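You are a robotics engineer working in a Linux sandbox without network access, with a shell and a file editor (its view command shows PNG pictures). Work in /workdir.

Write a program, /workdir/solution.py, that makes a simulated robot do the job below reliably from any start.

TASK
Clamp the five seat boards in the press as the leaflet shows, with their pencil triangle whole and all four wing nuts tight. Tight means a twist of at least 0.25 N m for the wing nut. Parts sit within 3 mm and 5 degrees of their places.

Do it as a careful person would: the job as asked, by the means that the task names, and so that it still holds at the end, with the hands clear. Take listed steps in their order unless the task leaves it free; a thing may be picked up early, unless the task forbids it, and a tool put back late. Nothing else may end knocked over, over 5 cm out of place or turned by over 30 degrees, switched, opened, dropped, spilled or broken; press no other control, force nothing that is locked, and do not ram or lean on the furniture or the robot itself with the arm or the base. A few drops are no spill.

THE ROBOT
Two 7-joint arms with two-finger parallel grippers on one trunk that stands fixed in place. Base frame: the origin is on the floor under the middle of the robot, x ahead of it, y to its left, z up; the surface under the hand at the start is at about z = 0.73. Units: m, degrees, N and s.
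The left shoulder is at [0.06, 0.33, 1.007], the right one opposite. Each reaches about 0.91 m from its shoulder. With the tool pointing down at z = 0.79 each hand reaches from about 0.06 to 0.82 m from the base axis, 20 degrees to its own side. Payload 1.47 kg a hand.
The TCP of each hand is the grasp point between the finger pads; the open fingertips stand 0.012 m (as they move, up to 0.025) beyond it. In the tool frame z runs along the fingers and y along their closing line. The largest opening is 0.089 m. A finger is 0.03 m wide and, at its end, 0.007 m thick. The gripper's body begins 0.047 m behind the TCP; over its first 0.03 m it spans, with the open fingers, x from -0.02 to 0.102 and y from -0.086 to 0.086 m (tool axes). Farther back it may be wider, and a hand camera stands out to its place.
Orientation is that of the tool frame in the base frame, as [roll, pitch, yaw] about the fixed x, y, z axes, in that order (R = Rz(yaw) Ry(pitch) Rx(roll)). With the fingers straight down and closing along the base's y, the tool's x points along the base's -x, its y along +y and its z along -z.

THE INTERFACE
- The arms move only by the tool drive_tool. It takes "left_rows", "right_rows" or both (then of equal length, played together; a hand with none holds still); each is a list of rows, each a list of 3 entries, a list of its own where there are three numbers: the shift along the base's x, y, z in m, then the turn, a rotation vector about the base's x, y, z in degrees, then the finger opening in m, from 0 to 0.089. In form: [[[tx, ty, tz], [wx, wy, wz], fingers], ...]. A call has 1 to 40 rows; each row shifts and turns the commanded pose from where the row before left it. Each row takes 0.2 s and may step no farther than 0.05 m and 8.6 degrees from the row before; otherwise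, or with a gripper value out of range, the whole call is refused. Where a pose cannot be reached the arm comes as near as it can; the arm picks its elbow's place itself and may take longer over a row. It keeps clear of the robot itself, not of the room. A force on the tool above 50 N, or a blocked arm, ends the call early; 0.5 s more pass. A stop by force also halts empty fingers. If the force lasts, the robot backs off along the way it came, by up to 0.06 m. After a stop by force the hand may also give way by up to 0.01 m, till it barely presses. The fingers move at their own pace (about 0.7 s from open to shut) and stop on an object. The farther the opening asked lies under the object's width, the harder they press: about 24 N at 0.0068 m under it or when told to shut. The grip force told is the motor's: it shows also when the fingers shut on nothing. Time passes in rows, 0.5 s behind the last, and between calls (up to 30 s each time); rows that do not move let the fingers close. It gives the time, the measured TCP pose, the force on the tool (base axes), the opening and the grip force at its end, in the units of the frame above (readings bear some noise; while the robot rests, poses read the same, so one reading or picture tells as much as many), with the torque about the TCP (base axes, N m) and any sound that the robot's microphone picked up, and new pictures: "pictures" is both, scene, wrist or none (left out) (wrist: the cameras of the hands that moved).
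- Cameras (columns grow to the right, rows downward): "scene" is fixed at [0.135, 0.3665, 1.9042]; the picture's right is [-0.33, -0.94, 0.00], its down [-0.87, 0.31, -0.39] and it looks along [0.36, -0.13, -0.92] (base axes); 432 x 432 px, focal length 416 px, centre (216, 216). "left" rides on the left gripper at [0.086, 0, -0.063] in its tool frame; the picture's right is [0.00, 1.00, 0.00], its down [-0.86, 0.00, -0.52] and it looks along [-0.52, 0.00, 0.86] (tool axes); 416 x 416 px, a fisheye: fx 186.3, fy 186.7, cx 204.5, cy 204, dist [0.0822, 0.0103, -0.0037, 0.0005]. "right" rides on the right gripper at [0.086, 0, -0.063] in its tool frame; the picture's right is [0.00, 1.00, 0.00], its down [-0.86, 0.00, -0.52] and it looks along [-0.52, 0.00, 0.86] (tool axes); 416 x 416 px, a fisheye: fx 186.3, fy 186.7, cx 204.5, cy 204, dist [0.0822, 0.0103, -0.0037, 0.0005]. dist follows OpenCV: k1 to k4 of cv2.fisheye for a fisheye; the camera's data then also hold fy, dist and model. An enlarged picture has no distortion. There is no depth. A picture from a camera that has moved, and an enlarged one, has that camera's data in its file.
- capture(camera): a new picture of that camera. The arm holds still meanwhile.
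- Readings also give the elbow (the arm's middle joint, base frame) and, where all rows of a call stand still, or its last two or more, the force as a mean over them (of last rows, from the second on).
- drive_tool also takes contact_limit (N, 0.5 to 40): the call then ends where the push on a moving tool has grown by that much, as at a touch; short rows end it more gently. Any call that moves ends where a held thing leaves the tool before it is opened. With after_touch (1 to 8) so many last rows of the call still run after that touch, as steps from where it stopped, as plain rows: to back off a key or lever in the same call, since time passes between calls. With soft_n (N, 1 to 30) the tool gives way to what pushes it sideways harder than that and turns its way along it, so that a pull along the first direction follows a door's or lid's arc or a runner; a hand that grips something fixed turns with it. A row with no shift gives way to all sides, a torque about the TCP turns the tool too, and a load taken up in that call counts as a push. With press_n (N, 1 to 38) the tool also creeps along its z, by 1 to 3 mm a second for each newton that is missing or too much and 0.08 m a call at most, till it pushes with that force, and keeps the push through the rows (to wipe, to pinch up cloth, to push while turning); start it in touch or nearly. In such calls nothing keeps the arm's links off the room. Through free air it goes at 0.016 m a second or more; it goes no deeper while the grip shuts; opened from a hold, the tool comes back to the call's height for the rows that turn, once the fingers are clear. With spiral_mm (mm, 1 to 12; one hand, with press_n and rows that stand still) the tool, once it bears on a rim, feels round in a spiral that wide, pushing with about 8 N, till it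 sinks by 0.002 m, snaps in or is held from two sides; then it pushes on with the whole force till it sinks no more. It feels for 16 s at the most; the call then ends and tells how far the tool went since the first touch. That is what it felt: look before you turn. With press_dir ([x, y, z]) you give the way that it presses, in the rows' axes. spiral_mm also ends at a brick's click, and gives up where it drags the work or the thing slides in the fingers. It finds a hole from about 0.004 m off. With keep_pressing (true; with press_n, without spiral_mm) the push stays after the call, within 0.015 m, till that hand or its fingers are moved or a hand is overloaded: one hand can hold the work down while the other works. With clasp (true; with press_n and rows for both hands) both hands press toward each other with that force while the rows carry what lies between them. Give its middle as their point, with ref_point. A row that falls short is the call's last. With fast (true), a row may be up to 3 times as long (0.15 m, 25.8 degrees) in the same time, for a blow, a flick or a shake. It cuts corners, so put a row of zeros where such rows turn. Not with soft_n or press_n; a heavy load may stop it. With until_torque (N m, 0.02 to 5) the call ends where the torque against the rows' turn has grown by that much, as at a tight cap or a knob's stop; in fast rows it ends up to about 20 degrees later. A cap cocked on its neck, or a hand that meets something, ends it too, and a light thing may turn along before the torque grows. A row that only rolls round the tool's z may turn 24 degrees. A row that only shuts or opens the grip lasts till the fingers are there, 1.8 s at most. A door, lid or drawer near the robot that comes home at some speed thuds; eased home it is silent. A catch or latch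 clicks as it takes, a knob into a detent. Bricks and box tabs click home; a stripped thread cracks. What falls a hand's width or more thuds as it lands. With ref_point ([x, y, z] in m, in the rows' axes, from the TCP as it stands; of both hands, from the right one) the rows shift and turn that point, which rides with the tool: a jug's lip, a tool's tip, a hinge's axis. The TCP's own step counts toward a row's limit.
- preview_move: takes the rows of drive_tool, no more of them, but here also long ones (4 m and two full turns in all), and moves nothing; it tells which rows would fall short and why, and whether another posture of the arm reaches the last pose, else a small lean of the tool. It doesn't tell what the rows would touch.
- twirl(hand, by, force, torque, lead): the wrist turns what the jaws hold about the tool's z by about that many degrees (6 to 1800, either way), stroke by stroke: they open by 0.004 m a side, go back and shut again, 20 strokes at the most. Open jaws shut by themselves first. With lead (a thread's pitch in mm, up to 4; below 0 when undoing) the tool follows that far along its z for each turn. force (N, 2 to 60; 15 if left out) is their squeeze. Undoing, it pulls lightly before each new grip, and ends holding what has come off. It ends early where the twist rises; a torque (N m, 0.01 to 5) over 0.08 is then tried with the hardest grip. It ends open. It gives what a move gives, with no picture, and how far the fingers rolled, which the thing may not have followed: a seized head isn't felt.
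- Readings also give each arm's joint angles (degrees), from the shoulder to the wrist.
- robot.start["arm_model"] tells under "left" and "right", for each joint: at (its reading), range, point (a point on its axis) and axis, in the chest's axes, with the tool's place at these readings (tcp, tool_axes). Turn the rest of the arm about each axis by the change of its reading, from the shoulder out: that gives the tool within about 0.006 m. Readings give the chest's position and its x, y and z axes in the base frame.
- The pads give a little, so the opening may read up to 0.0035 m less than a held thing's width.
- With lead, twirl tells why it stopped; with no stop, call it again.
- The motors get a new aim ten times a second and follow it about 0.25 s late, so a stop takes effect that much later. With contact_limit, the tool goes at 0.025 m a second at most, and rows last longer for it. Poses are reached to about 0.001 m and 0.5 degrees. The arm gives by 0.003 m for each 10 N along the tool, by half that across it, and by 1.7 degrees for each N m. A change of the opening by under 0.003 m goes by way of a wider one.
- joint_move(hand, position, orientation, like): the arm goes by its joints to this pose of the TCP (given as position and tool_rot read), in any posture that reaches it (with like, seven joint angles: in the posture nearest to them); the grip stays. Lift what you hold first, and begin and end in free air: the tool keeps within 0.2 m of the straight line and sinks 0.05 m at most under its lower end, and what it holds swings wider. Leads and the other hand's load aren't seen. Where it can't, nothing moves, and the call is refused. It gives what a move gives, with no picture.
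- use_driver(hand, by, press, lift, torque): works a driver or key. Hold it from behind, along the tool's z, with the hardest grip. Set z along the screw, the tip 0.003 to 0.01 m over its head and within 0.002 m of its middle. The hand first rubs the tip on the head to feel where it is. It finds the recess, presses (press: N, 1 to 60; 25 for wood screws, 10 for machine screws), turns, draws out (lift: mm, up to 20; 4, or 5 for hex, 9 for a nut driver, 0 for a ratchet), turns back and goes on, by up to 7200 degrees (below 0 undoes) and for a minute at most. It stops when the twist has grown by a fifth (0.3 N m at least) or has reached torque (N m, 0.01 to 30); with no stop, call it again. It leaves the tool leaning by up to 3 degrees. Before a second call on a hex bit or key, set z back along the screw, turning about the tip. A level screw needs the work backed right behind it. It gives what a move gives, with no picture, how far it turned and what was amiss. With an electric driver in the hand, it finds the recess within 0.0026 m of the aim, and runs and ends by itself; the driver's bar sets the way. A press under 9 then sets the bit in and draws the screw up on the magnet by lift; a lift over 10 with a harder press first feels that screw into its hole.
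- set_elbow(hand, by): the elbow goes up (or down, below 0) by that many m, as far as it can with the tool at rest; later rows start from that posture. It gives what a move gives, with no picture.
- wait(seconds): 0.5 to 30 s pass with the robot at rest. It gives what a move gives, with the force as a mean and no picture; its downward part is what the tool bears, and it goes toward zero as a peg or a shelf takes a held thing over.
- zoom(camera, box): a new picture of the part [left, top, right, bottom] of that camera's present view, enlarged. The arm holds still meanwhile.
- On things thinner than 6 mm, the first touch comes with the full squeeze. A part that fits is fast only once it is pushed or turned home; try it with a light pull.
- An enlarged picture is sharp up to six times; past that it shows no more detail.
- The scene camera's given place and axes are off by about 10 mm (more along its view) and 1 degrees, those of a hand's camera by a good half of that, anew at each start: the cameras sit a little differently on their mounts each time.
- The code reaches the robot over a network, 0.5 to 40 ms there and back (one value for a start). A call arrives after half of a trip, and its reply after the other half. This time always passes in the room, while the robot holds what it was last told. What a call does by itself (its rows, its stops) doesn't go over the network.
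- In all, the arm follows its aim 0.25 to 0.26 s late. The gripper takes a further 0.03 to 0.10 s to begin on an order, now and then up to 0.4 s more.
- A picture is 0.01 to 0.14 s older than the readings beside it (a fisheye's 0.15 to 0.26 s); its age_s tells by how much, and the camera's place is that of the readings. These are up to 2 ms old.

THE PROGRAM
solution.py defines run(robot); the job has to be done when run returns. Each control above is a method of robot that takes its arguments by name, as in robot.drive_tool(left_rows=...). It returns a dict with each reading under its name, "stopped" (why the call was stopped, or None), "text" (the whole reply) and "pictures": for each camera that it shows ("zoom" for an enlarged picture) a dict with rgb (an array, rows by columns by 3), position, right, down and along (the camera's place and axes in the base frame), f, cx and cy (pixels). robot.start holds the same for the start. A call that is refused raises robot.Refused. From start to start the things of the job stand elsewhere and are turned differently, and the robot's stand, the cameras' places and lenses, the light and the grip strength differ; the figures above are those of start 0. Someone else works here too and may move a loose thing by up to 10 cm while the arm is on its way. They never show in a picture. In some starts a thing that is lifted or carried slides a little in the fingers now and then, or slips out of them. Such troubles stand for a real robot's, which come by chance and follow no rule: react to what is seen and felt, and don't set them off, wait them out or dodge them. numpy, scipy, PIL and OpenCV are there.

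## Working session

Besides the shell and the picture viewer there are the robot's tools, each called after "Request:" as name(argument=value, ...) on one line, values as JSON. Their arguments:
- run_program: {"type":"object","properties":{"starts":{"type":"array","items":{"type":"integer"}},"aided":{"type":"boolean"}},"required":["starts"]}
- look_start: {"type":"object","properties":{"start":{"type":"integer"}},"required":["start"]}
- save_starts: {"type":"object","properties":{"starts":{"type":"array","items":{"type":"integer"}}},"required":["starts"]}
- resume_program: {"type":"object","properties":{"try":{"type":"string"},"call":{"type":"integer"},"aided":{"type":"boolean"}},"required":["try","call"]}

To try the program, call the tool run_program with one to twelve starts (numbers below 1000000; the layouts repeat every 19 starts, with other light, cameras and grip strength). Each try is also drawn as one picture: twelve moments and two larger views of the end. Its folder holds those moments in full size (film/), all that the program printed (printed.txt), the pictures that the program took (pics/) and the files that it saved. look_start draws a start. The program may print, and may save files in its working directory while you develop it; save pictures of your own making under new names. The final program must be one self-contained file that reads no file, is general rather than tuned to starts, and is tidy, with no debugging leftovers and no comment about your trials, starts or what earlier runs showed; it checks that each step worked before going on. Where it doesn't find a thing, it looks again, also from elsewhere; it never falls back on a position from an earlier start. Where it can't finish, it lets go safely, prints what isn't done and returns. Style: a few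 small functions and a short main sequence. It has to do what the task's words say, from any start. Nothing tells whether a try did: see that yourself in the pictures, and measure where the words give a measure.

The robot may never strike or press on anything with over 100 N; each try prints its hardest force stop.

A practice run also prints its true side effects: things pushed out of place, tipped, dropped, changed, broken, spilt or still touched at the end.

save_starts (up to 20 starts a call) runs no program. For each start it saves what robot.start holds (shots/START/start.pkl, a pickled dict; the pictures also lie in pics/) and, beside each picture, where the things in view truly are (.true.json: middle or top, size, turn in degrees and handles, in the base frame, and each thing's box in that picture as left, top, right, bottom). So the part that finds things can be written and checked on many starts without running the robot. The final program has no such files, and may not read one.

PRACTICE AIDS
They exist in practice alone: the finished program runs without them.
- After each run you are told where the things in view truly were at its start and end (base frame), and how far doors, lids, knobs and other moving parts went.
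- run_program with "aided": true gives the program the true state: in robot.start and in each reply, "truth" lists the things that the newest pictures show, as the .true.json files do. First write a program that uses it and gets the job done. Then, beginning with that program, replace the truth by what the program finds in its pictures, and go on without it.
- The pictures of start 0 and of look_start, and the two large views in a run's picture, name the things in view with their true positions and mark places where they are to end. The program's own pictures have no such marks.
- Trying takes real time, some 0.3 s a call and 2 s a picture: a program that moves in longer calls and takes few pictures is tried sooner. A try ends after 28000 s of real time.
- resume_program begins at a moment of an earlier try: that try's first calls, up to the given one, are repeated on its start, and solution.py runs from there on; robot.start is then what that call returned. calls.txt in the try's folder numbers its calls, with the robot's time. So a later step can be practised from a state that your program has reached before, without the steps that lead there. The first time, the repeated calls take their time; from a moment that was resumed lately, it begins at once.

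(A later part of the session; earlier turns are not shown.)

```bash
cd /workdir && ls && wc -l src/*.py && cat mk.sh lg.sh && ls runs | tail -20
```

```text
cal.pkl
cal1.py
cal2.py
cal3.py
dev.py
fitm.py
fix4.npy
lg.sh
m.png
m2.png
mk.sh
mont.py
off.py
p1.txt
p2.txt
pics
runs
shots
show.py
solution.py
src
start0
t2.py
t3.py
t4.py
t5.py
t6.py
t7.py
t8.py
t9.py
t_cal.py
t_dim.py
t_map.py
t_plan.py
t_table.py
t_way.py
worlds.pkl
worlds.py
z4.npy
  331 src/a_base.py
  242 src/b_shapes.py
   79 src/c_map.py
  285 src/d_bench.py
  155 src/e_plan.py
  373 src/f_work.py
   42 src/x0.py
   59 src/x1.py
   34 src/x_main.py
    7 src/x_probe.py
   10 src/x_survey.py
   77 src/z_dev.py
 1694 total
#!/bin/bash
cd /workdir; : > solution.py
for p in "$@"; do cat src/$p.py >> solution.py; printf '\n\n' >> solution.py; done
python -c "import ast;ast.parse(open('/workdir/solution.py').read())" && wc -l solution.py
#!/bin/bash
# lg.sh run_start fromstep tail
sed -n "/STEP $2 /,\$p" runs/$1/log.txt | grep -v -E "examine|survey" | sed 's/ tilt 0.0//g; s/stopped in row \([0-9]*\) ([a-z]* hand): /r\1 /; s/; the commanded.*//; s/the torque.*/torque/' | cut -c1-${4:-150} | tail -n $3
011_start0
012_start0
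012_start12
012_start5
012_start8
013_start14
013_start5
013_start6
013_start8
014_start14
014_start3
014_start5
014_start6
014_start8
015_start6
016_start14
016_start18
016_start3
016_start6
016_start9
```

```bash
cd /workdir && cat src/a_base.py src/b_shapes.py
```

```text
"""Clamp five seat boards in the press: boards, wedge, bars, washers, wing nuts.

Units are metres, degrees and newtons, in the robot's base frame. A part's frame has its
origin in the middle of its foot, x along its length and z up.
"""
import collections
import functools
import itertools

import cv2
import numpy as np
from scipy.ndimage import gaussian_filter1d, grey_erosion, maximum_filter1d
from scipy.optimize import least_squares
from scipy.spatial import ConvexHull
from scipy.spatial.transform import Rotation

TABLE = 0.73
X, Y, Z = np.eye(3)

# The press, in its own frame: x away from the robot, y to the left, z up from the table.
PLATE = (0.246, 0.350)
TRAY = (0.222, 0.250)
FLOOR, RIM, RIM_WIDTH, STUD_TOP = 0.022, 0.034, 0.012, 0.0855
STUDS = [(x, y) for x in (0.075, -0.075) for y in (0.152, -0.152)]
PITCH = 0.00125

# The arm and the hand.
ARM_SPAN, WRIST_BACK, WRIST_ASIDE = 0.642, 0.247, 0.076
WIDE_OPEN = 0.089
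CAMERA = np.array([0.086, 0, -0.063])


class Trouble(Exception):
    """A step went wrong in a way that a fresh look and another try may mend."""


# ---------------------------------------------------------------- geometry

def turn(axis, degrees=1.0):
    return Rotation.from_rotvec(np.multiply(axis, degrees), degrees=True).as_matrix()


def turn_between(start, end):
    return Rotation.from_matrix(end @ start.T).as_rotvec(degrees=True)


def wrap(degrees, period=360):
    return (degrees + period / 2) % period - period / 2


def bearing(vector):
    return np.degrees(np.arctan2(vector[..., 1], vector[..., 0]))


def unit(vector):
    return vector / (np.linalg.norm(vector, axis=-1, keepdims=True) + 1e-12)


class Pose:
    """A rigid frame. `a @ b` chains two frames; `a(points)` maps points out of a frame."""

    def __init__(self, p=(0, 0, 0), R=np.eye(3)):
        self.p, self.R = np.array(p, float), R

    def __matmul__(self, other):
        return Pose(self(other.p), self.R @ other.R)

    def __call__(self, points):
        return np.asarray(points) @ self.R.T + self.p

    def inverse(self):
        return Pose(-self.p @ self.R, self.R.T)

    def shifted(self, by):
        return Pose(self.p + by, self.R)

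    def turned(self, R, about):
        return Pose(about + R @ (self.p - about), R @ self.R)

    @property
    def yaw(self):
        return bearing(self.R[:, 0])


def flat(x, y, z=TABLE, yaw=0.0):
    return Pose((x, y, z), turn(Z, yaw))


def tool_axes(heading, lean=(0, 0, 0)):
    """Fingers down with the camera towards `heading`, then leant by a level rotation vector."""
    return turn(lean) @ turn(Z, heading) @ turn(X, 180)


def heading_and_lean(R):
    axis = np.cross(-Z, R[:, 2])
    lean = unit(axis) * np.degrees(np.arctan2(np.linalg.norm(axis), -R[2, 2]))
    return bearing(turn(-lean) @ R[:, 0]), lean


class Box:
    def __init__(self, pose, low, high):
        low, high = np.minimum(low, high), np.maximum(low, high)
        self.pose, self.half = Pose(pose((low + high) / 2), pose.R), (high - low) / 2

    def corners(self):
        return self.pose(np.array(list(itertools.product((-1, 1), repeat=3))) * self.half)

    def covers(self, points, margin):
        """Which points lie under the box."""
        return self.hides(self.pose.p + 1000 * Z, points - Z, margin)

    def hides(self, eye, points, margin):
        half, start = self.half + margin, (eye - self.pose.p) @ self.pose.R
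        step = (points - eye) @ self.pose.R + 1e-12
        a, b = (-half - start) / step, (half - start) / step
        return np.maximum(np.minimum(a, b).max(-1), 0) < np.minimum(np.maximum(a, b).min(-1), 1)


def gaps(these, those):
    """For each of `those` boxes, its least distance from `these` along a separating axis."""
    (p, a, g), (q, b, h) = [[np.array(column) for column in
                             zip(*[(box.pose.p, box.pose.R.T, box.half) for box in boxes])]
                            for boxes in (these, those)]
    a, b = np.broadcast_arrays(a[:, None], b[None])
    crossed = np.cross(a[:, :, :, None], b[:, :, None]).reshape(*a.shape[:2], 9, 3)
    axes = np.concatenate([a, b, unit(crossed + 1e-7)], 2).swapaxes(2, 3)
    apart = np.abs((q - p[:, None])[:, :, None] @ axes)
    apart -= g[:, None, None] @ np.abs(a @ axes) + h[None, :, None] @ np.abs(b @ axes)
    return apart.max((2, 3)).min(0)


def fingertip(opening):
    """How far the fingertips stand beyond the TCP."""
    return np.interp(opening, (0, 0.02, 0.035, 0.05, 0.07, 0.089),
                     (0.0243, 0.0248, 0.0242, 0.0225, 0.0183, 0.012))


def hand_boxes(pose, opening):
    """Finger pads, finger backs and knuckles, then the body, the camera and the wrist."""
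    tip, gap = fingertip(opening), opening / 2
    finger = [((-0.016, gap, tip - 0.04), (0.016, gap + 0.007, tip)),
              ((-0.013, gap, tip - 0.055), (0.013, gap + 0.015, tip - 0.010)),
              ((-0.009, gap, -0.09), (0.009, 0.058 + 0.65 * gap, tip - 0.055))]
    sides = [np.multiply(box, (1, side, 1)) for box in finger for side in (1, -1)]
    rest = [((-0.027, -0.053, -0.09), (0.027, 0.053, -0.046)),
            ((-0.058, -0.053, -0.20), (0.04, 0.053, -0.083)),
            ((0.075, -0.014, -0.10), (0.112, 0.014, -0.058)),
            ((-0.07, -0.07, -0.33), (0.07, 0.07, -0.19))]
    return [Box(pose, *box) for box in sides + rest]


# ---------------------------------------------------------------- pictures

class View:
    """A hand camera's picture. `mount` holds the camera's lever from the TCP and its twist."""

    def __init__(self, picture, hand):
        self.rgb = picture["rgb"]
        self.focal = np.array([picture["f"], picture.get("fy", picture["f"])])
        self.centre = np.array([picture["cx"], picture["cy"]]) - 0.5
        self.lens = picture["dist"] if picture.get("model") == "fisheye" else None
        self.given = camera_axes(picture)
        self.tool, self.opening = hand.pose, hand.width
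        self.mount(hand.mount)

    def mount(self, mount):
        self.eye = self.tool.p + self.given @ mount[:3]
        self.axes = self.given @ Rotation.from_rotvec(mount[3:]).as_matrix()

    def project(self, points):
        q = (points - self.eye) @ self.axes
        if self.lens is None:
            return q[..., :2] / np.maximum(q[..., 2:], 1e-4) * self.focal + self.centre
        angle = np.arctan2(np.linalg.norm(q[..., :2], axis=-1), q[..., 2])
        radius = angle * np.polyval([*self.lens[::-1], 1], angle ** 2)
        return unit(q[..., :2]) * radius[..., None] * self.focal + self.centre

    def sees(self, points, boxes=()):
        """Which points lie in the picture, hidden neither by the hand nor by `boxes`."""
        pixels = self.project(points)
        seen = ((pixels > 2) & (pixels < len(self.rgb) - 3)).all(-1)
        seen &= unit(points - self.eye) @ self.axes[:, 2] > 0.48
        for box in hand_boxes(self.tool, self.opening)[:7] + list(boxes):
            seen &= ~box.hides(self.eye, points, 0.0015)
        return seen

    def colours(self, pixels):
        pixels = pixels.astype(np.float32)
        return cv2.remap(self.rgb.astype(np.float32), pixels[..., 0], pixels[..., 1],
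                         cv2.INTER_LINEAR)

    def tint(self, colours):
        """Redness and blueness beyond those of the greenest parts of the picture."""
        def ratios(rgb):
            logs = np.log(rgb + 3.0)
            return logs[..., ::2] - logs[..., 1:2]

        pixels = cv2.resize(self.rgb, (52, 52), interpolation=cv2.INTER_AREA).reshape(-1, 3)
        lit = ratios(pixels[pixels[:, 1] > 30])
        green = np.median(lit[np.argsort(lit.max(1))[:len(lit) // 6]], 0)
        return ratios(colours) - green


def camera_axes(picture):
    axes = np.array([picture["right"], picture["down"], picture["along"]]).T
    return Rotation.from_matrix(axes).as_matrix()


# ---------------------------------------------------------------- one arm

class Hand:
    def __init__(self, robot, name):
        self.robot, self.name = robot, name
        self.side = 1 if name == "left" else -1
        start = robot.start
        self.shoulder = np.add(start["arm_model"][name]["point"][0], start["chest position"])
        self.read(start)
        self.opening = WIDE_OPEN
        picture = start["pictures"][name]
        self.mount = np.r_[(picture["position"] - self.pose.p) @ camera_axes(picture), 0, 0, 0]
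        self.lens, self.press = View(picture, self), None

    def read(self, reply):
        angles = reply[self.name + "_tool_rot"]
        self.pose = Pose(reply[self.name + "_position"],
                         Rotation.from_euler("xyz", angles, degrees=True).as_matrix())
        self.joints = np.array(reply[self.name + "_joint angles"])
        wrist = self.arm_bearing(self.pose.p) + self.side * self.joints[6]
        self.heading = wrist + wrap(heading_and_lean(self.pose.R)[0] - wrist)
        self.width = reply[self.name + "_width"]
        self.force = np.array(reply[self.name + "_ft_force"])
        self.torque = np.array(reply[self.name + "_wrist_torque"])
        self.stopped = reply["stopped"]

    def arm_bearing(self, point):
        return bearing(point - self.shoulder)

    def stretch(self, pose):
        """The distance from the shoulder to the wrist that this pose of the tool asks for."""
        arm = pose.p - self.shoulder
        along, aside = arm @ pose.R[:, 2], np.linalg.norm(arm @ pose.R[:, :2], axis=-1)
        return np.hypot(aside - WRIST_ASIDE, along - WRIST_BACK)

    def reaches(self, pose):
        twist = wrap(pose.yaw - self.arm_bearing(pose.p))
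        return abs(twist) < 150 and 0.2 < self.stretch(pose) < ARM_SPAN

    def spin(self, heading, goal):
        """The turn from a heading to the goal's, the way round that the wrist's joint allows."""
        arm, end = self.arm_bearing(goal.p), heading_and_lean(goal.R)[0]
        return wrap(end - heading) if abs(wrap(end - heading)) < 15 else arm + wrap(end - arm) - heading

    def path(self, start, heading, goal, step):
        """Poses a row apart from start to goal."""
        lean, end_lean = heading_and_lean(start.R)[1], heading_and_lean(goal.R)[1]
        spin = self.spin(heading, goal)
        swing = np.hypot(spin, np.linalg.norm(end_lean - lean))
        rows = int(max(np.linalg.norm(goal.p - start.p) / step, swing / min(2 + 300 * step, 7.5))) + 1
        return [Pose(start.p + (goal.p - start.p) * s,
                     tool_axes(heading + spin * s, lean + (end_lean - lean) * s))
                for s in np.arange(1, rows + 1) / rows]

    def route(self, *goals, step=0.045):
        poses, heading = [self.pose], self.heading
        for goal in goals:
            for pose in self.path(poses[-1], heading, goal, step):
                heading += wrap(heading_and_lean(pose.R)[0] - heading)
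                poses.append(pose)
        return poses[1:]

    def drive(self, poses, **options):
        """Play the poses as rows. Returns whether all of them ran."""
        rows = [[(b.p - a.p).round(6).tolist(), turn_between(a.R, b.R).round(4).tolist(), float(self.opening)]
                for a, b in zip([self.pose] + poses, poses)]
        for first in range(0, len(rows), 40):
            reply = self.robot.drive_tool(**{self.name + "_rows": rows[first:first + 40]}, **options)
            self.read(reply)
            if self.stopped:
                return False
        return True

    def move(self, *goals, step=0.045):
        poses = self.route(*goals, step=step)
        if not self.drive(poses + poses[-1:]):
            raise Trouble(f"the {self.name} hand was stopped: {self.stopped}")

    def shift(self, by):
        self.move(self.pose.shifted(by), step=0.02)

    def settle(self, goal):
        """Move to the goal and take out the error that the arm leaves."""
        for _ in range(4):
            self.move(goal, step=0.02)
            miss = np.linalg.norm(goal.p - self.pose.p)
            if miss < 0.0003 and np.linalg.norm(turn_between(self.pose.R, goal.R)) < 0.15:
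                break
        if miss > 0.002:
            raise Trouble(f"the {self.name} hand falls short of its goal")

    def feel(self, *goals, limit, step=0.004):
        """Go slowly. Returns whether the hand got there untouched."""
        poses = self.route(*goals, step=step)
        return self.drive(poses + poses[-1:], contact_limit=limit)

    def fingers(self, opening):
        self.opening = opening
        self.drive([self.pose] * 2)

    def capture(self):
        return View(self.robot.capture(camera=self.name)["pictures"][self.name], self)

    def as_at_start(self, points):
        """Where points would lie if they had stayed with the hand since its first picture."""
        self.lens.mount(self.mount)
        return self.lens.tool(self.pose.inverse()(points))

    def pixels(self, points):
        return self.lens.project(self.as_at_start(points))

    def sees(self, points):
        self.lens.opening = self.width
        return self.lens.sees(self.as_at_start(points))

    def zoom(self, points, margin=6):
        """An enlarged picture round the given points."""
        pixels, size = self.pixels(np.atleast_2d(points)), len(self.lens.rgb)
        low, high = np.clip([pixels.min(0), pixels.max(0)], 25, size - 25)
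        half = np.clip((high - low).max() / 2 + margin, 32, 135)
        middle = np.clip((low + high) / 2, half, size - half)
        box = np.r_[middle - half, middle + half].round(1).tolist()
        return View(self.robot.zoom(camera=self.name, box=box)["pictures"]["zoom"], self)
# ---------------------------------------------------------------- shapes

class Solid:
    """A convex solid. An edge is a row of two ends and the normals of the faces that meet."""

    def __init__(self, corners, piece=0.012):
        hull = ConvexHull(corners)
        self.planes, edges = hull.equations, []
        for face, k in np.ndindex(hull.neighbors.shape):
            other = hull.neighbors[face, k]
            normals = self.planes[[face, other], :3]
            if other > face and normals[0] @ normals[1] < 0.9999:
                a, b = hull.points[np.delete(hull.simplices[face], k)]
                cuts = np.linspace(a, b, int(np.linalg.norm(b - a) / piece) + 2)
                edges += [(p, q, *normals) for p, q in zip(cuts, cuts[1:])]
        self.edges = np.array(edges)

    def hides(self, eye, points):
        height = points @ self.planes[:, :3].T + self.planes[:, 3] - 0.0002
        rate = (eye - points) @ self.planes[:, :3].T + 1e-12
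        cross = -height / rate
        return np.where(rate < 0, cross, 0).max(1).clip(0) < np.where(rate > 0, cross, 1).min(1)


def block(length, width, bottom, top, x=0.0, y=0.0):
    corners = itertools.product((x - length / 2, x + length / 2),
                                (y - width / 2, y + width / 2), (bottom, top))
    return Solid(np.array(list(corners)))


def circle(radius, centre, count):
    angles = np.linspace(0, 2 * np.pi, count + 1)
    radius *= 2 / (1 + np.cos(np.pi / count))
    return centre + radius * np.stack([np.cos(angles), np.sin(angles), 0 * angles], 1)


def cone(foot, top, height):
    return Solid(np.vstack([circle(foot, 0 * Z, 20)[1:], circle(top, height * Z, 20)[1:]]))


def prism(profile, thickness, axes=(0, 1, 2)):
    corners = [(x, y, z) for x, z in profile for y in (-thickness / 2, thickness / 2)]
    return Solid(np.array(corners)[:, axes], 0.006)


def ring(radius, centre, count=10):
    """The edges of a circle that shows from above."""
    points = circle(radius, np.array(centre), count)
    return np.array([(p, q, Z, -Z) for p, q in zip(points, points[1:])])


class Shape:
    """Solids and circles. A shape with a tint is an outline: it shows by its colour alone."""

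    def __init__(self, solids, rings=(), tint=None):
        self.solids, self.rings, self.tint = solids, list(rings), tint

    def edges(self, eye):
        """The ends of the edges that show from `eye`, running clockwise round each solid."""
        shown = [edges[:, :2] for edges in self.rings if eye[2] > edges[0, 0, 2]]
        for solid in self.solids:
            ends, normals = solid.edges[:, :2], solid.edges[:, 2:]
            middle = ends.mean(1)
            facing = (normals * (eye - middle)[:, None]).sum(2) > 0
            keep = facing[:, 0] != facing[:, 1]
            if self.tint is None:
                keep |= facing[:, 0] & ((normals[:, 0] * normals[:, 1]).sum(1) < 0.6)
            for other in self.solids:
                if other is not solid:
                    keep &= ~other.hides(eye, middle)
            outward = np.cross(ends[:, 1] - ends[:, 0], middle - eye)
            clockwise = (outward * normals.sum(1)).sum(1) > 0
            shown.append(np.where(clockwise[:, None, None], ends, ends[:, ::-1])[keep])
        return np.concatenate(shown)


def press_shape():
    walls = [block(RIM_WIDTH, TRAY[1] + 2 * RIM_WIDTH, FLOOR, RIM, x=s * (TRAY[0] + RIM_WIDTH) / 2)
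             for s in (1, -1)]
    walls += [block(TRAY[0], RIM_WIDTH, FLOOR, RIM, y=s * (TRAY[1] + RIM_WIDTH) / 2)
              for s in (1, -1)]
    return Shape([block(*PLATE, 0, FLOOR)] + walls,
                 [ring(0.003, (x, y, STUD_TOP), 12) for x, y in STUDS])


PRESS = press_shape()
PRESS_OUTLINE = Shape([Solid(np.vstack([solid.edges[:, 0] for solid in PRESS.solids]))], tint=(1, 0))
LEAFLET = Shape([prism([(0, 0), (0.002, 0), (0.07, 0.11), (0.068, 0.11)], 0.425)], tint=(0.7, 0.7))


class Kind:
    """A kind of part. `suits` tells from redness and blueness how well a colour suits it."""

    def __init__(self, name, size, tint, suits, solids=None, rings=(), pencil=None):
        self.name, self.size, self.suits = name, np.array(size), suits
        solids = [block(size[0], size[1], 0, size[2])] if solids is None else solids
        self.shape, self.pencil = Shape(solids, rings), pencil
        self.outline = Shape(solids, tint=unit(np.array(tint))) if solids else self.shape
        middles = [solid.edges[:, :2].mean(1) for solid in solids] or [rings[0][:, 0]]
        self.skin = np.vstack([0.7 * points + 0.3 * points.mean(0) for points in middles])

    def paint(self, view, colours):
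        overexposed = ramp(colours[..., 0], 225, 245) * (self is BAR)
        return np.maximum(self.suits(*np.moveaxis(view.tint(colours), -1, 0)), overexposed)

    def box(self, pose):
        return Box(pose, self.size * (-0.5, -0.5, 0), self.size * (0.5, 0.5, 1))


def ramp(value, none, full):
    return np.clip((value - none) / (full - none), 0, 1)


def board_kind(index):
    """A seat board, with points on its share of the pencil triangle, whose tip lies to +y."""
    width, edge = BOARD_WIDTHS[index], sum(BOARD_WIDTHS[:index])
    depths = np.linspace(max(edge + 0.005, 0.012), min(edge + width - 0.005, 0.198), 12)
    pencil = [(side * 0.245 * (depth - 0.0067), edge + width / 2 - depth, 0.02)
              for depth in depths for side in (1, -1)]
    return Kind(f"board {index + 1}", (0.22, width, 0.02), (0.62, -0.37),
                lambda red, blue: ramp(red, 0.25, 0.45) * ramp(blue, -0.05, -0.2), pencil=np.array(pencil))


BOARD_WIDTHS = (0.048, 0.036, 0.052, 0.040, 0.044)
BOARDS = [board_kind(index) for index in range(5)]
WEDGE_END = [(s * y, z) for y, z in ((0.01, 0), (0.015, 0.01), (0.015, 0.046)) for s in (1, -1)]
WEDGE = Kind("wedge", (0.08, 0.03, 0.046), (0.8, -0.05),
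             lambda red, blue: ramp(red + blue, 0.35, 0.55) * ramp(red, 0.4, 0.6),
             [prism(WEDGE_END, 0.08, (1, 0, 2))])
BAR = Kind("bar", (0.338, 0.03, 0.026), (0.33, -0.08),
           lambda red, blue: ramp(red - blue, 0.1, 0.25) * ramp(red, 0.65, 0.45),
           rings=[ring(0.0055, (x, 0, 0.026)) for x in (0.152, -0.152)])
WASHER = Kind("washer", (0.026, 0.026, 0.008), (0.24, 0.22),
              lambda red, blue: ramp(blue, -0.05, 0.08) * ramp(abs(red - blue), 0.25, 0.12), [],
              [ring(0.0128, (0, 0, 0.008), 24), ring(0.0046, (0, 0, 0.008))])
WING = np.array([(6, 2), (14, 3), (21.5, 11.5), (21, 19), (18, 21.2), (12.7, 21.2), (6, 9)]) / 1000
NUT = Kind("wing nut", (0.044, 0.017, 0.022), (0.33, -0.8),
           lambda red, blue: ramp(-blue - 0.75 * red, 0.03, 0.25) * ramp(red, 0, 0.1),
           [cone(0.0085, 0.008, 0.0106)] + [prism(WING * (s, 1), 0.0036) for s in (1, -1)],
           [ring(0.0043, (0, 0, 0.0106))])


# ---------------------------------------------------------------- fitting shapes to pictures

class Edges:
    """How strong the picture's edges are across those of a posed shape, within `reach`."""

    def __init__(self, view, shape, pose, reach, boxes=()):
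        ends = shape.edges(pose.inverse()(view.eye))
        pixels = view.project(pose(ends))
        keep = view.sees(pose(ends), boxes).all(1)
        keep &= np.linalg.norm(pixels[:, 1] - pixels[:, 0], axis=1) > 2
        self.view, self.points, pixels = view, ends[keep].mean(1), pixels[keep]
        self.lengthwise = np.abs(unit(ends[keep, 1] - ends[keep, 0])[:, 0]) > 0.6
        middle, ends = pose(self.points), pose(ends[keep])
        self.pixels = view.project(middle)
        self.normals = unit(pixels[:, 1] - pixels[:, 0]) @ [[0, -1], [1, 0]]
        aside = middle + 0.001 * unit(np.cross(ends[:, 1] - ends[:, 0], middle - view.eye))
        self.scale = 1000 * np.abs(((view.project(aside) - self.pixels) * self.normals).sum(1))
        self.faint = 0.05 if shape.tint is None else 0.15
        self.offsets, self.strength = np.linspace(-reach, reach, 3), np.zeros((0, 3))
        if not keep.any():
            return
        step = 0.6 / np.median(self.scale)
        self.offsets = step * np.arange(-int(reach / step) - 3, int(reach / step) + 4)
        along = np.linspace(pixels[:, 0], pixels[:, 1], 12)[1:-1, :, None]
        across = (self.normals * self.scale[:, None])[:, None] * self.offsets[:, None]
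        colours = np.mean([view.colours(start + across) for start in along], 0)
        if shape.tint is None:
            slope = gaussian_filter1d(np.sqrt(colours), 1.8, 1, 1, mode="nearest")
            self.strength = np.linalg.norm(slope, axis=2)
        else:
            slope = gaussian_filter1d(view.tint(colours) @ shape.tint, 2.2, 1, 1, mode="nearest")
            self.strength = np.maximum(-10 * slope, 0)

    def shift(self, pose):
        """How far each edge moves across itself, in metres, when the shape has this pose."""
        return ((self.view.project(pose(self.points)) - self.pixels) * self.normals).sum(1) / self.scale

    def on_edges(self):
        """Which of the shape's edges lie on the strongest edge of their profile, or nearly so."""
        middle = len(self.offsets) // 2
        here = self.strength[:, middle - 1:middle + 2].max(1)
        return (here > self.faint) & (here > 0.6 * self.strength.max(1))

    def peaks(self):
        """The offset of the likeliest edge in each profile, and whether there is one."""
        left, middle, right = self.strength[:, :-2], self.strength[:, 1:-1], self.strength[:, 2:]
        nearness = np.exp(-1.2 * (self.offsets[1:-1] / self.offsets[-1]) ** 2)
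        score = middle * nearness * (middle >= np.maximum(left, right))
        best = np.arange(len(score)), score.argmax(1)
        bend = np.minimum(left[best] - 2 * middle[best] + right[best], -1e-9)
        between = np.clip(0.5 * (left[best] - right[best]) / bend, -0.5, 0.5)
        step = self.offsets[1] - self.offsets[0]
        return self.offsets[best[1] + 1] + between * step, score[best] > self.faint


def search(view, shape, model, spans, boxes=()):
    """The three numbers, each within its span, for which model(numbers) lies best on edges."""
    probe = Edges(view, shape, model(np.zeros(3)), 0.001, boxes)
    if len(probe.points) < 4:
        return np.zeros(3)
    slopes = np.array([probe.shift(model(row / 10)) * 10 for row in np.diag(spans)])
    reaches = np.abs(slopes).max(1)
    edges = Edges(view, shape, model(np.zeros(3)), min(reaches.sum(), 1.6 * reaches.max()), boxes)
    step = edges.offsets[1] - edges.offsets[0]
    counts = np.clip(reaches / (1.5 * step), 1, 13).astype(int)
    blur = max(1, 0.4 * (reaches / counts).max() / step)
    merit = gaussian_filter1d(edges.strength / (edges.strength + 0.25), blur, 1)
    grid = np.array(list(itertools.product(*[np.linspace(-1, 1, 2 * n + 1) for n in counts])))
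    index = np.clip((grid @ slopes - edges.offsets[0]) / step + 0.5, 0, len(edges.offsets) - 1)
    return grid[merit[np.arange(len(merit)), index.astype(int)].sum(1).argmax()] * spans


def refine(views, shape, model, guess, spans, reaches=(0.002, 0.001), boxes=()):
    """The model's numbers by least squares on the nearest edges, within ever smaller reaches."""
    for reach in reaches:
        edges = [Edges(view, shape, model(guess), reach, boxes) for view in views]
        peaks, found = map(np.concatenate, zip(*[e.peaks() for e in edges]))
        slack = np.concatenate([reach / 7 + 0.4 / e.scale for e in edges])

        def misses(numbers):
            pose = model(numbers)
            return (np.concatenate([e.shift(pose) for e in edges]) - peaks) / slack

        guess = least_squares(lambda x: np.r_[misses(x)[found], 0.5 * x / spans], guess,
                              x_scale=spans, loss="cauchy", max_nfev=25).x
    return guess


def agreement(views, shape, pose, boxes=()):
    """The share of a shape's visible edges that the pictures bear out, lengthwise and across."""
    edges = [Edges(view, shape, pose, 0.003, boxes) for view in views]
    borne = np.concatenate([e.on_edges() for e in edges])
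    lengthwise = np.concatenate([e.lengthwise for e in edges])
    return np.sqrt(np.prod([borne[group].sum() / max(group.sum(), 3)
                            for group in (lengthwise, ~lengthwise)]))


def sliding(pose):
    """The model of a thing that may shift and turn on its support."""
    return lambda n: flat(*pose.p + (n[0], n[1], 0), pose.yaw + n[2])
```

```bash
cd /workdir && cat src/c_map.py src/d_bench.py
```

```text
def locate(views, kind, model, spans, boxes=()):
    """The pose within the spans at which a part fits the pictures best, and how well."""
    spans, view, fits = np.array(spans), views[0], []
    for shape in dict.fromkeys([kind.outline, kind.shape]):
        numbers = search(view, shape, model, spans, boxes)
        numbers = refine(views, shape, model, numbers, spans, (0.003,), boxes)
        pose = model(refine(views, kind.shape, model, numbers, spans, boxes=boxes))
        skin = pose(kind.skin)
        colours = view.colours(view.project(skin)[None])[0, view.sees(skin, boxes)]
        painted = kind.paint(view, colours).sum() / max(len(colours), 1)
        fits.append((pose, agreement(views, kind.shape, pose, boxes) * min(1, (2 if kind.size[0] < 0.05 else 1.25) * painted)))
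    return max(fits, key=lambda fit: fit[1])


def pencil_shade(view, kind, pose, boxes=()):
    """How much darker than the wood beside them this board's pencil lines show."""
    lines = pose(kind.pencil[:, None] + np.outer((0, -0.005, 0.005), X))
    red = view.colours(view.project(lines))[view.sees(lines, boxes).all(1), :, 0] + 1
    return np.mean(1 - red[:, 0] / red[:, 1:].min(1)) if len(red) > 5 else 0


# ---------------------------------------------------------------- finding things

class Map:
    """A picture laid out on a level plane."""
    STEP = 0.002

    def __init__(self, view, centre, half, height, boxes=()):
        steps = np.arange(-int(half / self.STEP), int(half / self.STEP) + 1) * self.STEP
        grid = np.meshgrid(centre[0] + steps, centre[1] + steps, TABLE + height)
        self.points = np.stack(grid, -1)[:, :, 0]
        self.view, self.seen = view, view.sees(self.points, boxes)
        self.colours = view.colours(view.project(self.points))
        self.tint = view.tint(self.colours)

    def on_table(self, pose):
        """Whether the work table's green shows near this place."""
        near = self.seen & (np.linalg.norm(self.points - pose.p, axis=-1) < 0.07)
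        return (np.abs(self.tint[near]).max(-1) < 0.25).sum() > 0.15 * near.sum()

    def rectangles(self, paint, length, width, yaws):
        """How well a lone rectangle of this paint fits at each point, and at which yaw."""
        reach = int(np.hypot(length, width) / 2 / self.STEP) + 6
        offsets = np.stack(np.meshgrid(*[np.arange(-reach, reach + 1) * self.STEP] * 2), -1)
        paint, scores = (paint * self.seen).astype(np.float32), []
        for yaw in yaws:
            outside = np.abs(offsets @ turn(Z, yaw)[:2, :2]) - (length / 2, width / 2)
            inside = outside.max(-1) < 0
            ends, sides = [(outside[..., k] > 0.003) & (outside[..., k] < 0.011)
                           & (outside[..., 1 - k] < 0) for k in (0, 1)]
            kernel = inside / inside.sum() - 0.3 * ends / ends.sum() - 0.5 * sides / sides.sum()
            scores.append(cv2.filter2D(paint, -1, kernel.astype(np.float32)))
        return np.max(scores, 0), yaws[np.argmax(scores, 0)]

    def discs(self, radius):
        """How well a disc that is greyer than its surroundings fits at each point."""
        layers = np.dstack([np.sqrt(self.colours) / 8, 2 * self.tint]).astype(np.float32)
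        layers, contrasts = cv2.GaussianBlur(layers, (0, 0), 0.8), []
        for spoke in circle(1 / self.STEP, 0, 12)[1:, :2]:
            inner, outer = [np.roll(layers, np.round(-spoke[::-1] * r).astype(int), (0, 1))
                            for r in (radius - 0.004, radius + 0.005)]
            step = inner - outer
            contrasts.append(np.abs(step[..., :3].mean(-1)) + step[..., 3:].min(-1))
        return 2 * np.sort(contrasts, 0)[1:6].mean(0) * self.seen, np.zeros(self.seen.shape)

    def candidates(self, kind, count):
        """The likeliest places of a part of this kind, best first."""
        length, width = kind.size[:2]
        if kind is WASHER:
            scores, yaws = self.discs(length / 2)
        else:
            scores, yaws = self.rectangles(kind.paint(self.view, self.colours), length, width,
                                           np.arange(0, 180, max(3, 0.6 / length)))
        for _ in range(count):
            best = np.unravel_index(scores.argmax(), scores.shape)
            pose = flat(*self.points[best][:2], yaw=yaws[best])
            yield pose, scores[best]
            near = np.abs(pose.inverse()(self.points)[..., :2]) < (0.8 * length, max(width, 0.03))
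            scores[near.all(-1)] = 0
class Part:
    def __init__(self, kind, pose):
        self.kind, self.pose, self.placed = kind, pose, False

    @property
    def box(self):
        return self.kind.box(self.pose)


class Bench:
    """The two hands and what is known of the things before them."""

    def __init__(self, robot):
        self.hands = [Hand(robot, "left"), Hand(robot, "right")]
        self.press, self.fixtures, self.parts = None, [], []

    def set_up(self, press, leaflet):
        self.press = press
        half, inner = np.array(PLATE) / 2, np.array(TRAY) / 2
        self.fixtures = [Box(press, (*-half, 0), (*half, FLOOR))]
        for s in (1, -1):
            outer = inner + RIM_WIDTH
            self.fixtures += [Box(press, (s * inner[0], -outer[1], 0), (s * outer[0], outer[1], RIM)),
                              Box(press, (-outer[0], s * inner[1], 0), (outer[0], s * outer[1], RIM))]
        self.fixtures += [Box(press @ Pose((x, y, 0)), (-0.004, -0.004, 0), (0.004, 0.004, STUD_TOP))
                          for x, y in STUDS]
        self.fixtures += [Box(leaflet @ Pose(R=turn(Y, 32)), (-0.003, -0.217, 0), (0.01, 0.217, 0.31)),
                          Box(leaflet, (0, -0.217, 0), (0.2, 0.217, 0.004))]

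    def boxes(self, *but):
        return self.fixtures + [part.box for part in self.parts if part not in but]

    def has_room(self, points):
        """Which points lie well within the edges of the table."""
        local = self.press.inverse()(points)
        return (local[..., 0] > -0.39) & (np.abs(local[..., 1]) < 0.57)

    def loose(self, kind=None):
        return [part for part in self.parts if not part.placed and kind in (None, part.kind)]

    def missing(self, kind):
        return STOCK.count(kind) - sum(part.kind is kind for part in self.parts)

    def use(self, hand):
        """Get a hand ready: park the other one, and this one too if its wrist has turned over."""
        for other in self.hands:
            if other is not hand or hand.joints[5] < 0:
                park(self, other)


SEEN = 0.65
STOCK = BOARDS + [WEDGE] + 2 * [BAR] + 4 * [WASHER] + 4 * [NUT]


# ---------------------------------------------------------------- going about

def within_reach(hand, pose):
    """The pose, drawn towards the shoulder as far as the arm needs."""
    inward = unit((hand.shoulder - pose.p) * (1, 1, 0))
    while hand.stretch(pose) > ARM_SPAN:
        pose = pose.shifted(0.002 * inward)
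    return pose


def cheapest_cells(costs, start, end):
    """The chain of neighbouring grid cells that leads from start to end at the least cost."""
    steps = np.array(list(itertools.product((-1, 0, 1), repeat=3)))
    lengths = np.linalg.norm(steps, axis=1)
    total = np.full(costs.shape, np.inf)
    total[end] = 0
    for _ in range(120):
        onward = grey_erosion(total, structure=-lengths.reshape(3, 3, 3), mode="nearest")
        total = np.minimum(total, onward + costs)
    cells = [np.array(start)]
    while total[tuple(cells[-1])] > 0:
        near = np.clip(cells[-1] + steps[lengths > 0], 0, np.array(costs.shape) - 1)
        cells.append(near[(total[tuple(near.T)] + 0.5 * lengths[lengths > 0]).argmin()])
    return np.array(cells, float)


def bare_way(bench, hand, goal, load, held):
    """A way that keeps a load over bare table as far as can be, in case it slips."""
    cell, spin = np.array([0.02, 0.02, 12]), hand.spin(hand.heading, goal)
    low = np.array([0.16, -0.66, min(-spin, 0) - 48])
    grid = np.stack(np.meshgrid(np.arange(44), np.arange(76), [0], indexing="ij"), -1)[:, :, 0] * cell
    points = grid + (*low[:2], TABLE + 0.07)
    heights = np.where(bench.has_room(points), 0, 0.3)
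    for box in bench.boxes(load):
        heights = np.maximum(heights, box.covers(points, 0.012) * (box.corners()[:, 2].max() - TABLE))
    costs = []
    for angle in np.arange(low[2], max(-spin, 0) + 49, cell[2]):
        R = turn(Z, angle) @ goal.R
        under = load.kind.box(Pose(grid[15, 15], R) @ held).covers(grid[:31, :31], 0.014)
        twist = hand.heading + spin + angle - hand.arm_bearing(points)
        awkward = (hand.stretch(Pose(points, R)) > ARM_SPAN) | (np.abs(twist) > 165)
        costs.append(0.5 + (cv2.dilate(heights, under.astype(np.uint8)) / 0.011) ** 2 + 40 * awkward)
    ends = [tuple(np.round((np.r_[pose.p[:2], angle] - low) / cell).astype(int))
            for pose, angle in ((hand.pose, -spin), (goal, 0))]
    way = low + cell * gaussian_filter1d(cheapest_cells(np.dstack(costs), *ends), 1, 0, mode="nearest")
    return [Pose((x, y, goal.p[2]), turn(Z, angle) @ goal.R) for x, y, angle in way[1:-1]]


def travel(bench, hand, goal, opening=None, load=None, held=None):
    """Go up, across and down to the goal. A load is carried slowly and as low as is safe."""
    def boxes(pose):
        return hand_boxes(pose, max(hand.width, opening or 0)) + ([load.kind.box(pose @ held)] if load else [])

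    def clear_height(pose):
        spare = min(box.corners()[:, 2].min() for box in boxes(pose)) - TABLE
        for lift in np.arange(0, 0.2, 0.01) + (0.028 - spare if load else max(0.055 - spare, 0)):
            lifted = within_reach(hand, pose.shifted(lift * Z))
            if not obstacles or gaps(boxes(lifted), obstacles).min() > 0.01:
                return lifted.p[2]
        return np.inf

    obstacles, step = bench.boxes(load), 0.015 if load else 0.04
    detours = [[end.shifted(-back * X) for end in (hand.pose, goal) if back] for back in (0, 0.1, 0.2)]
    for corners in ([bare_way(bench, hand, goal, load, held)] if load else []) + detours:
        way = [hand.pose] + hand.route(*corners, goal, step=step)
        heights = maximum_filter1d([clear_height(pose) for pose in way], 5 if load else 3, mode="nearest")
        if np.isfinite(heights).all():
            break
    else:
        raise Trouble("no clear way")
    way = [within_reach(hand, Pose((*pose.p[:2], z), pose.R)) for pose, z in zip(way, heights)]
    if opening is not None and abs(opening - hand.opening) > 0.001:
        if way[0].p[2] > hand.pose.p[2] + 0.002:
            hand.move(way[0])
        hand.opening = opening
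    hand.move(*way, goal, step=1.2 * step)


def park(bench, hand):
    """Bring the hand to rest beside the table's middle, with the arm in its usual posture."""
    rest = Pose((0.36, 0.48 * hand.side, 1.02), tool_axes(0))
    usual = np.array([51, 0, 0, 130, 0, 94, 0]) + hand.side * np.array([0, -58, -51, 0, -41, 0, 15])
    if np.linalg.norm(hand.pose.p - rest.p) > 0.02:
        travel(bench, hand, rest, WIDE_OPEN)
    if hand.joints[5] < 0 or np.abs(hand.joints - usual).max() > 75:
        log('UNWIND', hand.name, hand.joints, mm(hand.pose.p))
        hand.read(hand.robot.joint_move(hand=hand.name, position=rest.p.tolist(), orientation=[180, 0, 0],
                                        like=usual.tolist()))
        log('   ->', hand.joints, mm(hand.pose.p))


def look_at(bench, hand, spot, heading=0, distance=0.38):
    """Take a picture of a spot from above, leaning the hand where the arm is too short."""
    arm = hand.arm_bearing(spot)
    for lean in range(0, 60, 5):
        R = tool_axes(arm + heading, turn(Z, arm) @ (0, -lean, 0))
        pose = Pose(spot - distance * R @ turn(Y, -12) @ Z - R @ CAMERA, R)
        if hand.stretch(pose) < ARM_SPAN - 0.01:
            break
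    bench.use(hand)
    travel(bench, hand, within_reach(hand, pose), WIDE_OPEN)
    return hand.capture()


# ---------------------------------------------------------------- the press and the cameras

def find_press(bench):
    """A rough pose of the press."""
    for side, y, heading in ((0, 0.1, 15), (1, -0.1, -15), (0, 0.3, -30)):
        spot = np.array([0.64, y, TABLE])
        view = look_at(bench, bench.hands[side], spot, heading, 0.4)
        layout = Map(view, spot, 0.4, FLOOR)
        paint = ramp(layout.tint[..., 0], 0.15, 0.35) * (layout.tint[..., 1] > -0.2)
        scores, yaws = layout.rectangles(paint, *PLATE, np.arange(-30, 31, 3))
        best = np.unravel_index(scores.argmax(), scores.shape)
        if scores[best] > 0.6:
            return flat(*layout.points[best][:2], yaw=yaws[best])
    raise Trouble("the press is not to be seen")


def calibrate(bench, hand, press):
    """Find how the hand's camera sits on its mount, and the press's exact pose, from its edges."""
    mount, views = hand.mount, []
    spans = np.array([0.006, 0.006, 0.01, 0.012, 0.012, 0.012, 0.03, 0.03, 3])

    def model(numbers):
        hand.mount = mount + numbers[:6]
        for view in views:
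            view.mount(hand.mount)
        return sliding(press)(numbers[6:])

    for heading, x, y in ((-100, 0, 0.03), (0, -0.06, -0.09), (100, -0.03, 0.1)):
        views.append(look_at(bench, hand, press((x, y * hand.side, RIM)), -heading * hand.side, 0.32))
    numbers = refine(views, PRESS_OUTLINE, model, np.zeros(9), spans, (0.03, 0.02, 0.012, 0.008))
    numbers = refine(views, PRESS, model, numbers, spans, (0.004, 0.003, 0.002))
    for heading, y in ((-120, 0.152), (-30, 0.06), (60, 0.152), (130, 0.0)):
        rough = model(numbers)
        spot = rough((-0.075, y * hand.side, STUD_TOP + 0.04))
        pose = Pose(spot, tool_axes(hand.arm_bearing(spot) + heading * hand.side))
        hand.move(within_reach(hand, pose))
        views.append(hand.capture())
        for x, y in STUDS:
            marks = rough([(x, y, STUD_TOP), (1.5 * x, 0.85 * y, RIM)])
            if hand.sees(marks[0]):
                views.append(hand.zoom(marks))
    hand.press = model(refine(views, PRESS, model, numbers, spans, (0.002, 0.0015, 0.001)))
    return agreement(views, PRESS, hand.press)


def get_bearings(bench):
    press = find_press(bench)
    for hand in bench.hands:
        if not any(calibrate(bench, hand, press) > 0.6 for _ in range(2)):
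            raise Trouble(f"the {hand.name} camera does not make out the press")
        press = hand.press
        if not bench.fixtures:
            bench.set_up(press, find_leaflet(bench, hand))


def find_leaflet(bench, hand):
    """The pose of the leaflet's foot, which stands behind the press."""
    model, spans = sliding(hand.press @ Pose((0.17, 0, 0))), np.array([0.04, 0.08, 7])
    view = look_at(bench, hand, hand.press((0.03, 0, 0)), 15, 0.42)
    return model(refine([view], LEAFLET, model, search(view, LEAFLET, model, spans), spans,
                        (0.012, 0.006)))


# ---------------------------------------------------------------- the parts

def close_ups(hand, kind, pose, margin=0.012):
    """Pictures of a part: one enlarged picture, or a plain one and its ends enlarged."""
    corners = Box(pose, kind.size * (-0.5, -0.5, 0) - margin, kind.size * (0.5, 0.5, 1) + margin).corners()
    if kind.size[0] < 0.1 or np.ptp(hand.pixels(corners), axis=0).max() < 190:
        return [hand.zoom(corners)]
    return [hand.capture()] + [hand.zoom(end, 20) for end in (corners[:4], corners[4:])
                               if hand.sees(end.mean(0))]


def examine(bench, hand, kind, pose):
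    """Take a closer look at a likely part, and note it if it is one."""
    views, boxes = close_ups(hand, kind, pose), bench.boxes()
    spans = (0.012, 0.012, min(15, 0.8 / kind.size[0]))
    pose, score = max((locate(views, kind, sliding(flat(*pose.p, pose.yaw + spin)), spans, boxes)
                       for spin in range(0, 180 if kind is NUT else 1, 30)), key=lambda fit: fit[1])
    if kind in BOARDS:
        ways = [(board, flat(*pose.p, pose.yaw + spin)) for board in BOARDS for spin in (0, 180)]
        kind, pose = max(ways, key=lambda way: pencil_shade(views[0], *way, boxes))
        pose, score = locate(views, kind, sliding(pose), (0.004, 0.006, 1.5), boxes)
        score *= pencil_shade(views[0], kind, pose, boxes) > 0.18
    if score > 0.65 and bench.missing(kind) > 0:
        bench.parts.append(Part(kind, pose))


def sighted(bench, hand, part, shift=0.006):
    """Whether a part lies about where it is thought to; if so, its pose is brought up to date."""
    spans = (shift, shift, min(12, 60 * shift / part.kind.size[0]))
    pose, score = locate(close_ups(hand, part.kind, part.pose), part.kind, sliding(part.pose), spans,
                         bench.boxes(part))
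    if score > SEEN:
        part.pose = pose
    return score > SEEN


def survey(bench, hand, spot, heading=0):
    """Look over the table round a spot: forget the parts that have gone, note the missing ones."""
    spot = np.array([spot[0], spot[1], TABLE])
    view = look_at(bench, hand, spot, heading)
    for part in bench.loose():
        if np.linalg.norm(part.pose.p - spot) < 0.2 and view.sees(part.box.corners()).all():
            if not sighted(bench, hand, part):
                bench.parts.remove(part)
    for kinds, least in ((BOARDS, 0.5), ([BAR], 0.42), ([WEDGE], 0.55), ([NUT], 0.15), ([WASHER], 0.4)):
        if any(bench.missing(kind) for kind in kinds):
            layout = Map(view, spot, 0.32, 0.8 * kinds[-1].size[2], bench.boxes())
            for pose, score in layout.candidates(kinds[-1], 8):
                if score > least and any(bench.missing(kind) for kind in kinds) and layout.on_table(pose):
                    examine(bench, hand, kinds[-1], pose)


def surveys():
    """Hand, spot and heading of the looks that cover the table, from ever new sides."""
    spots = [(0, 0.76, 0.52), (0, 0.45, 0.42), (1, 0.45, -0.28), (1, 0.78, -0.28), (1, 0.4, 0.03)]
    return [(side, (x + shift, y - shift), heading)
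            for heading, shift in ((0, 0), (80, 0.04), (-80, -0.04)) for side, x, y in spots]


def find_parts(bench, kinds):
    for side, spot, heading in surveys():
        if not any(bench.missing(kind) for kind in kinds):
            return
        survey(bench, bench.hands[side], spot, heading)
```

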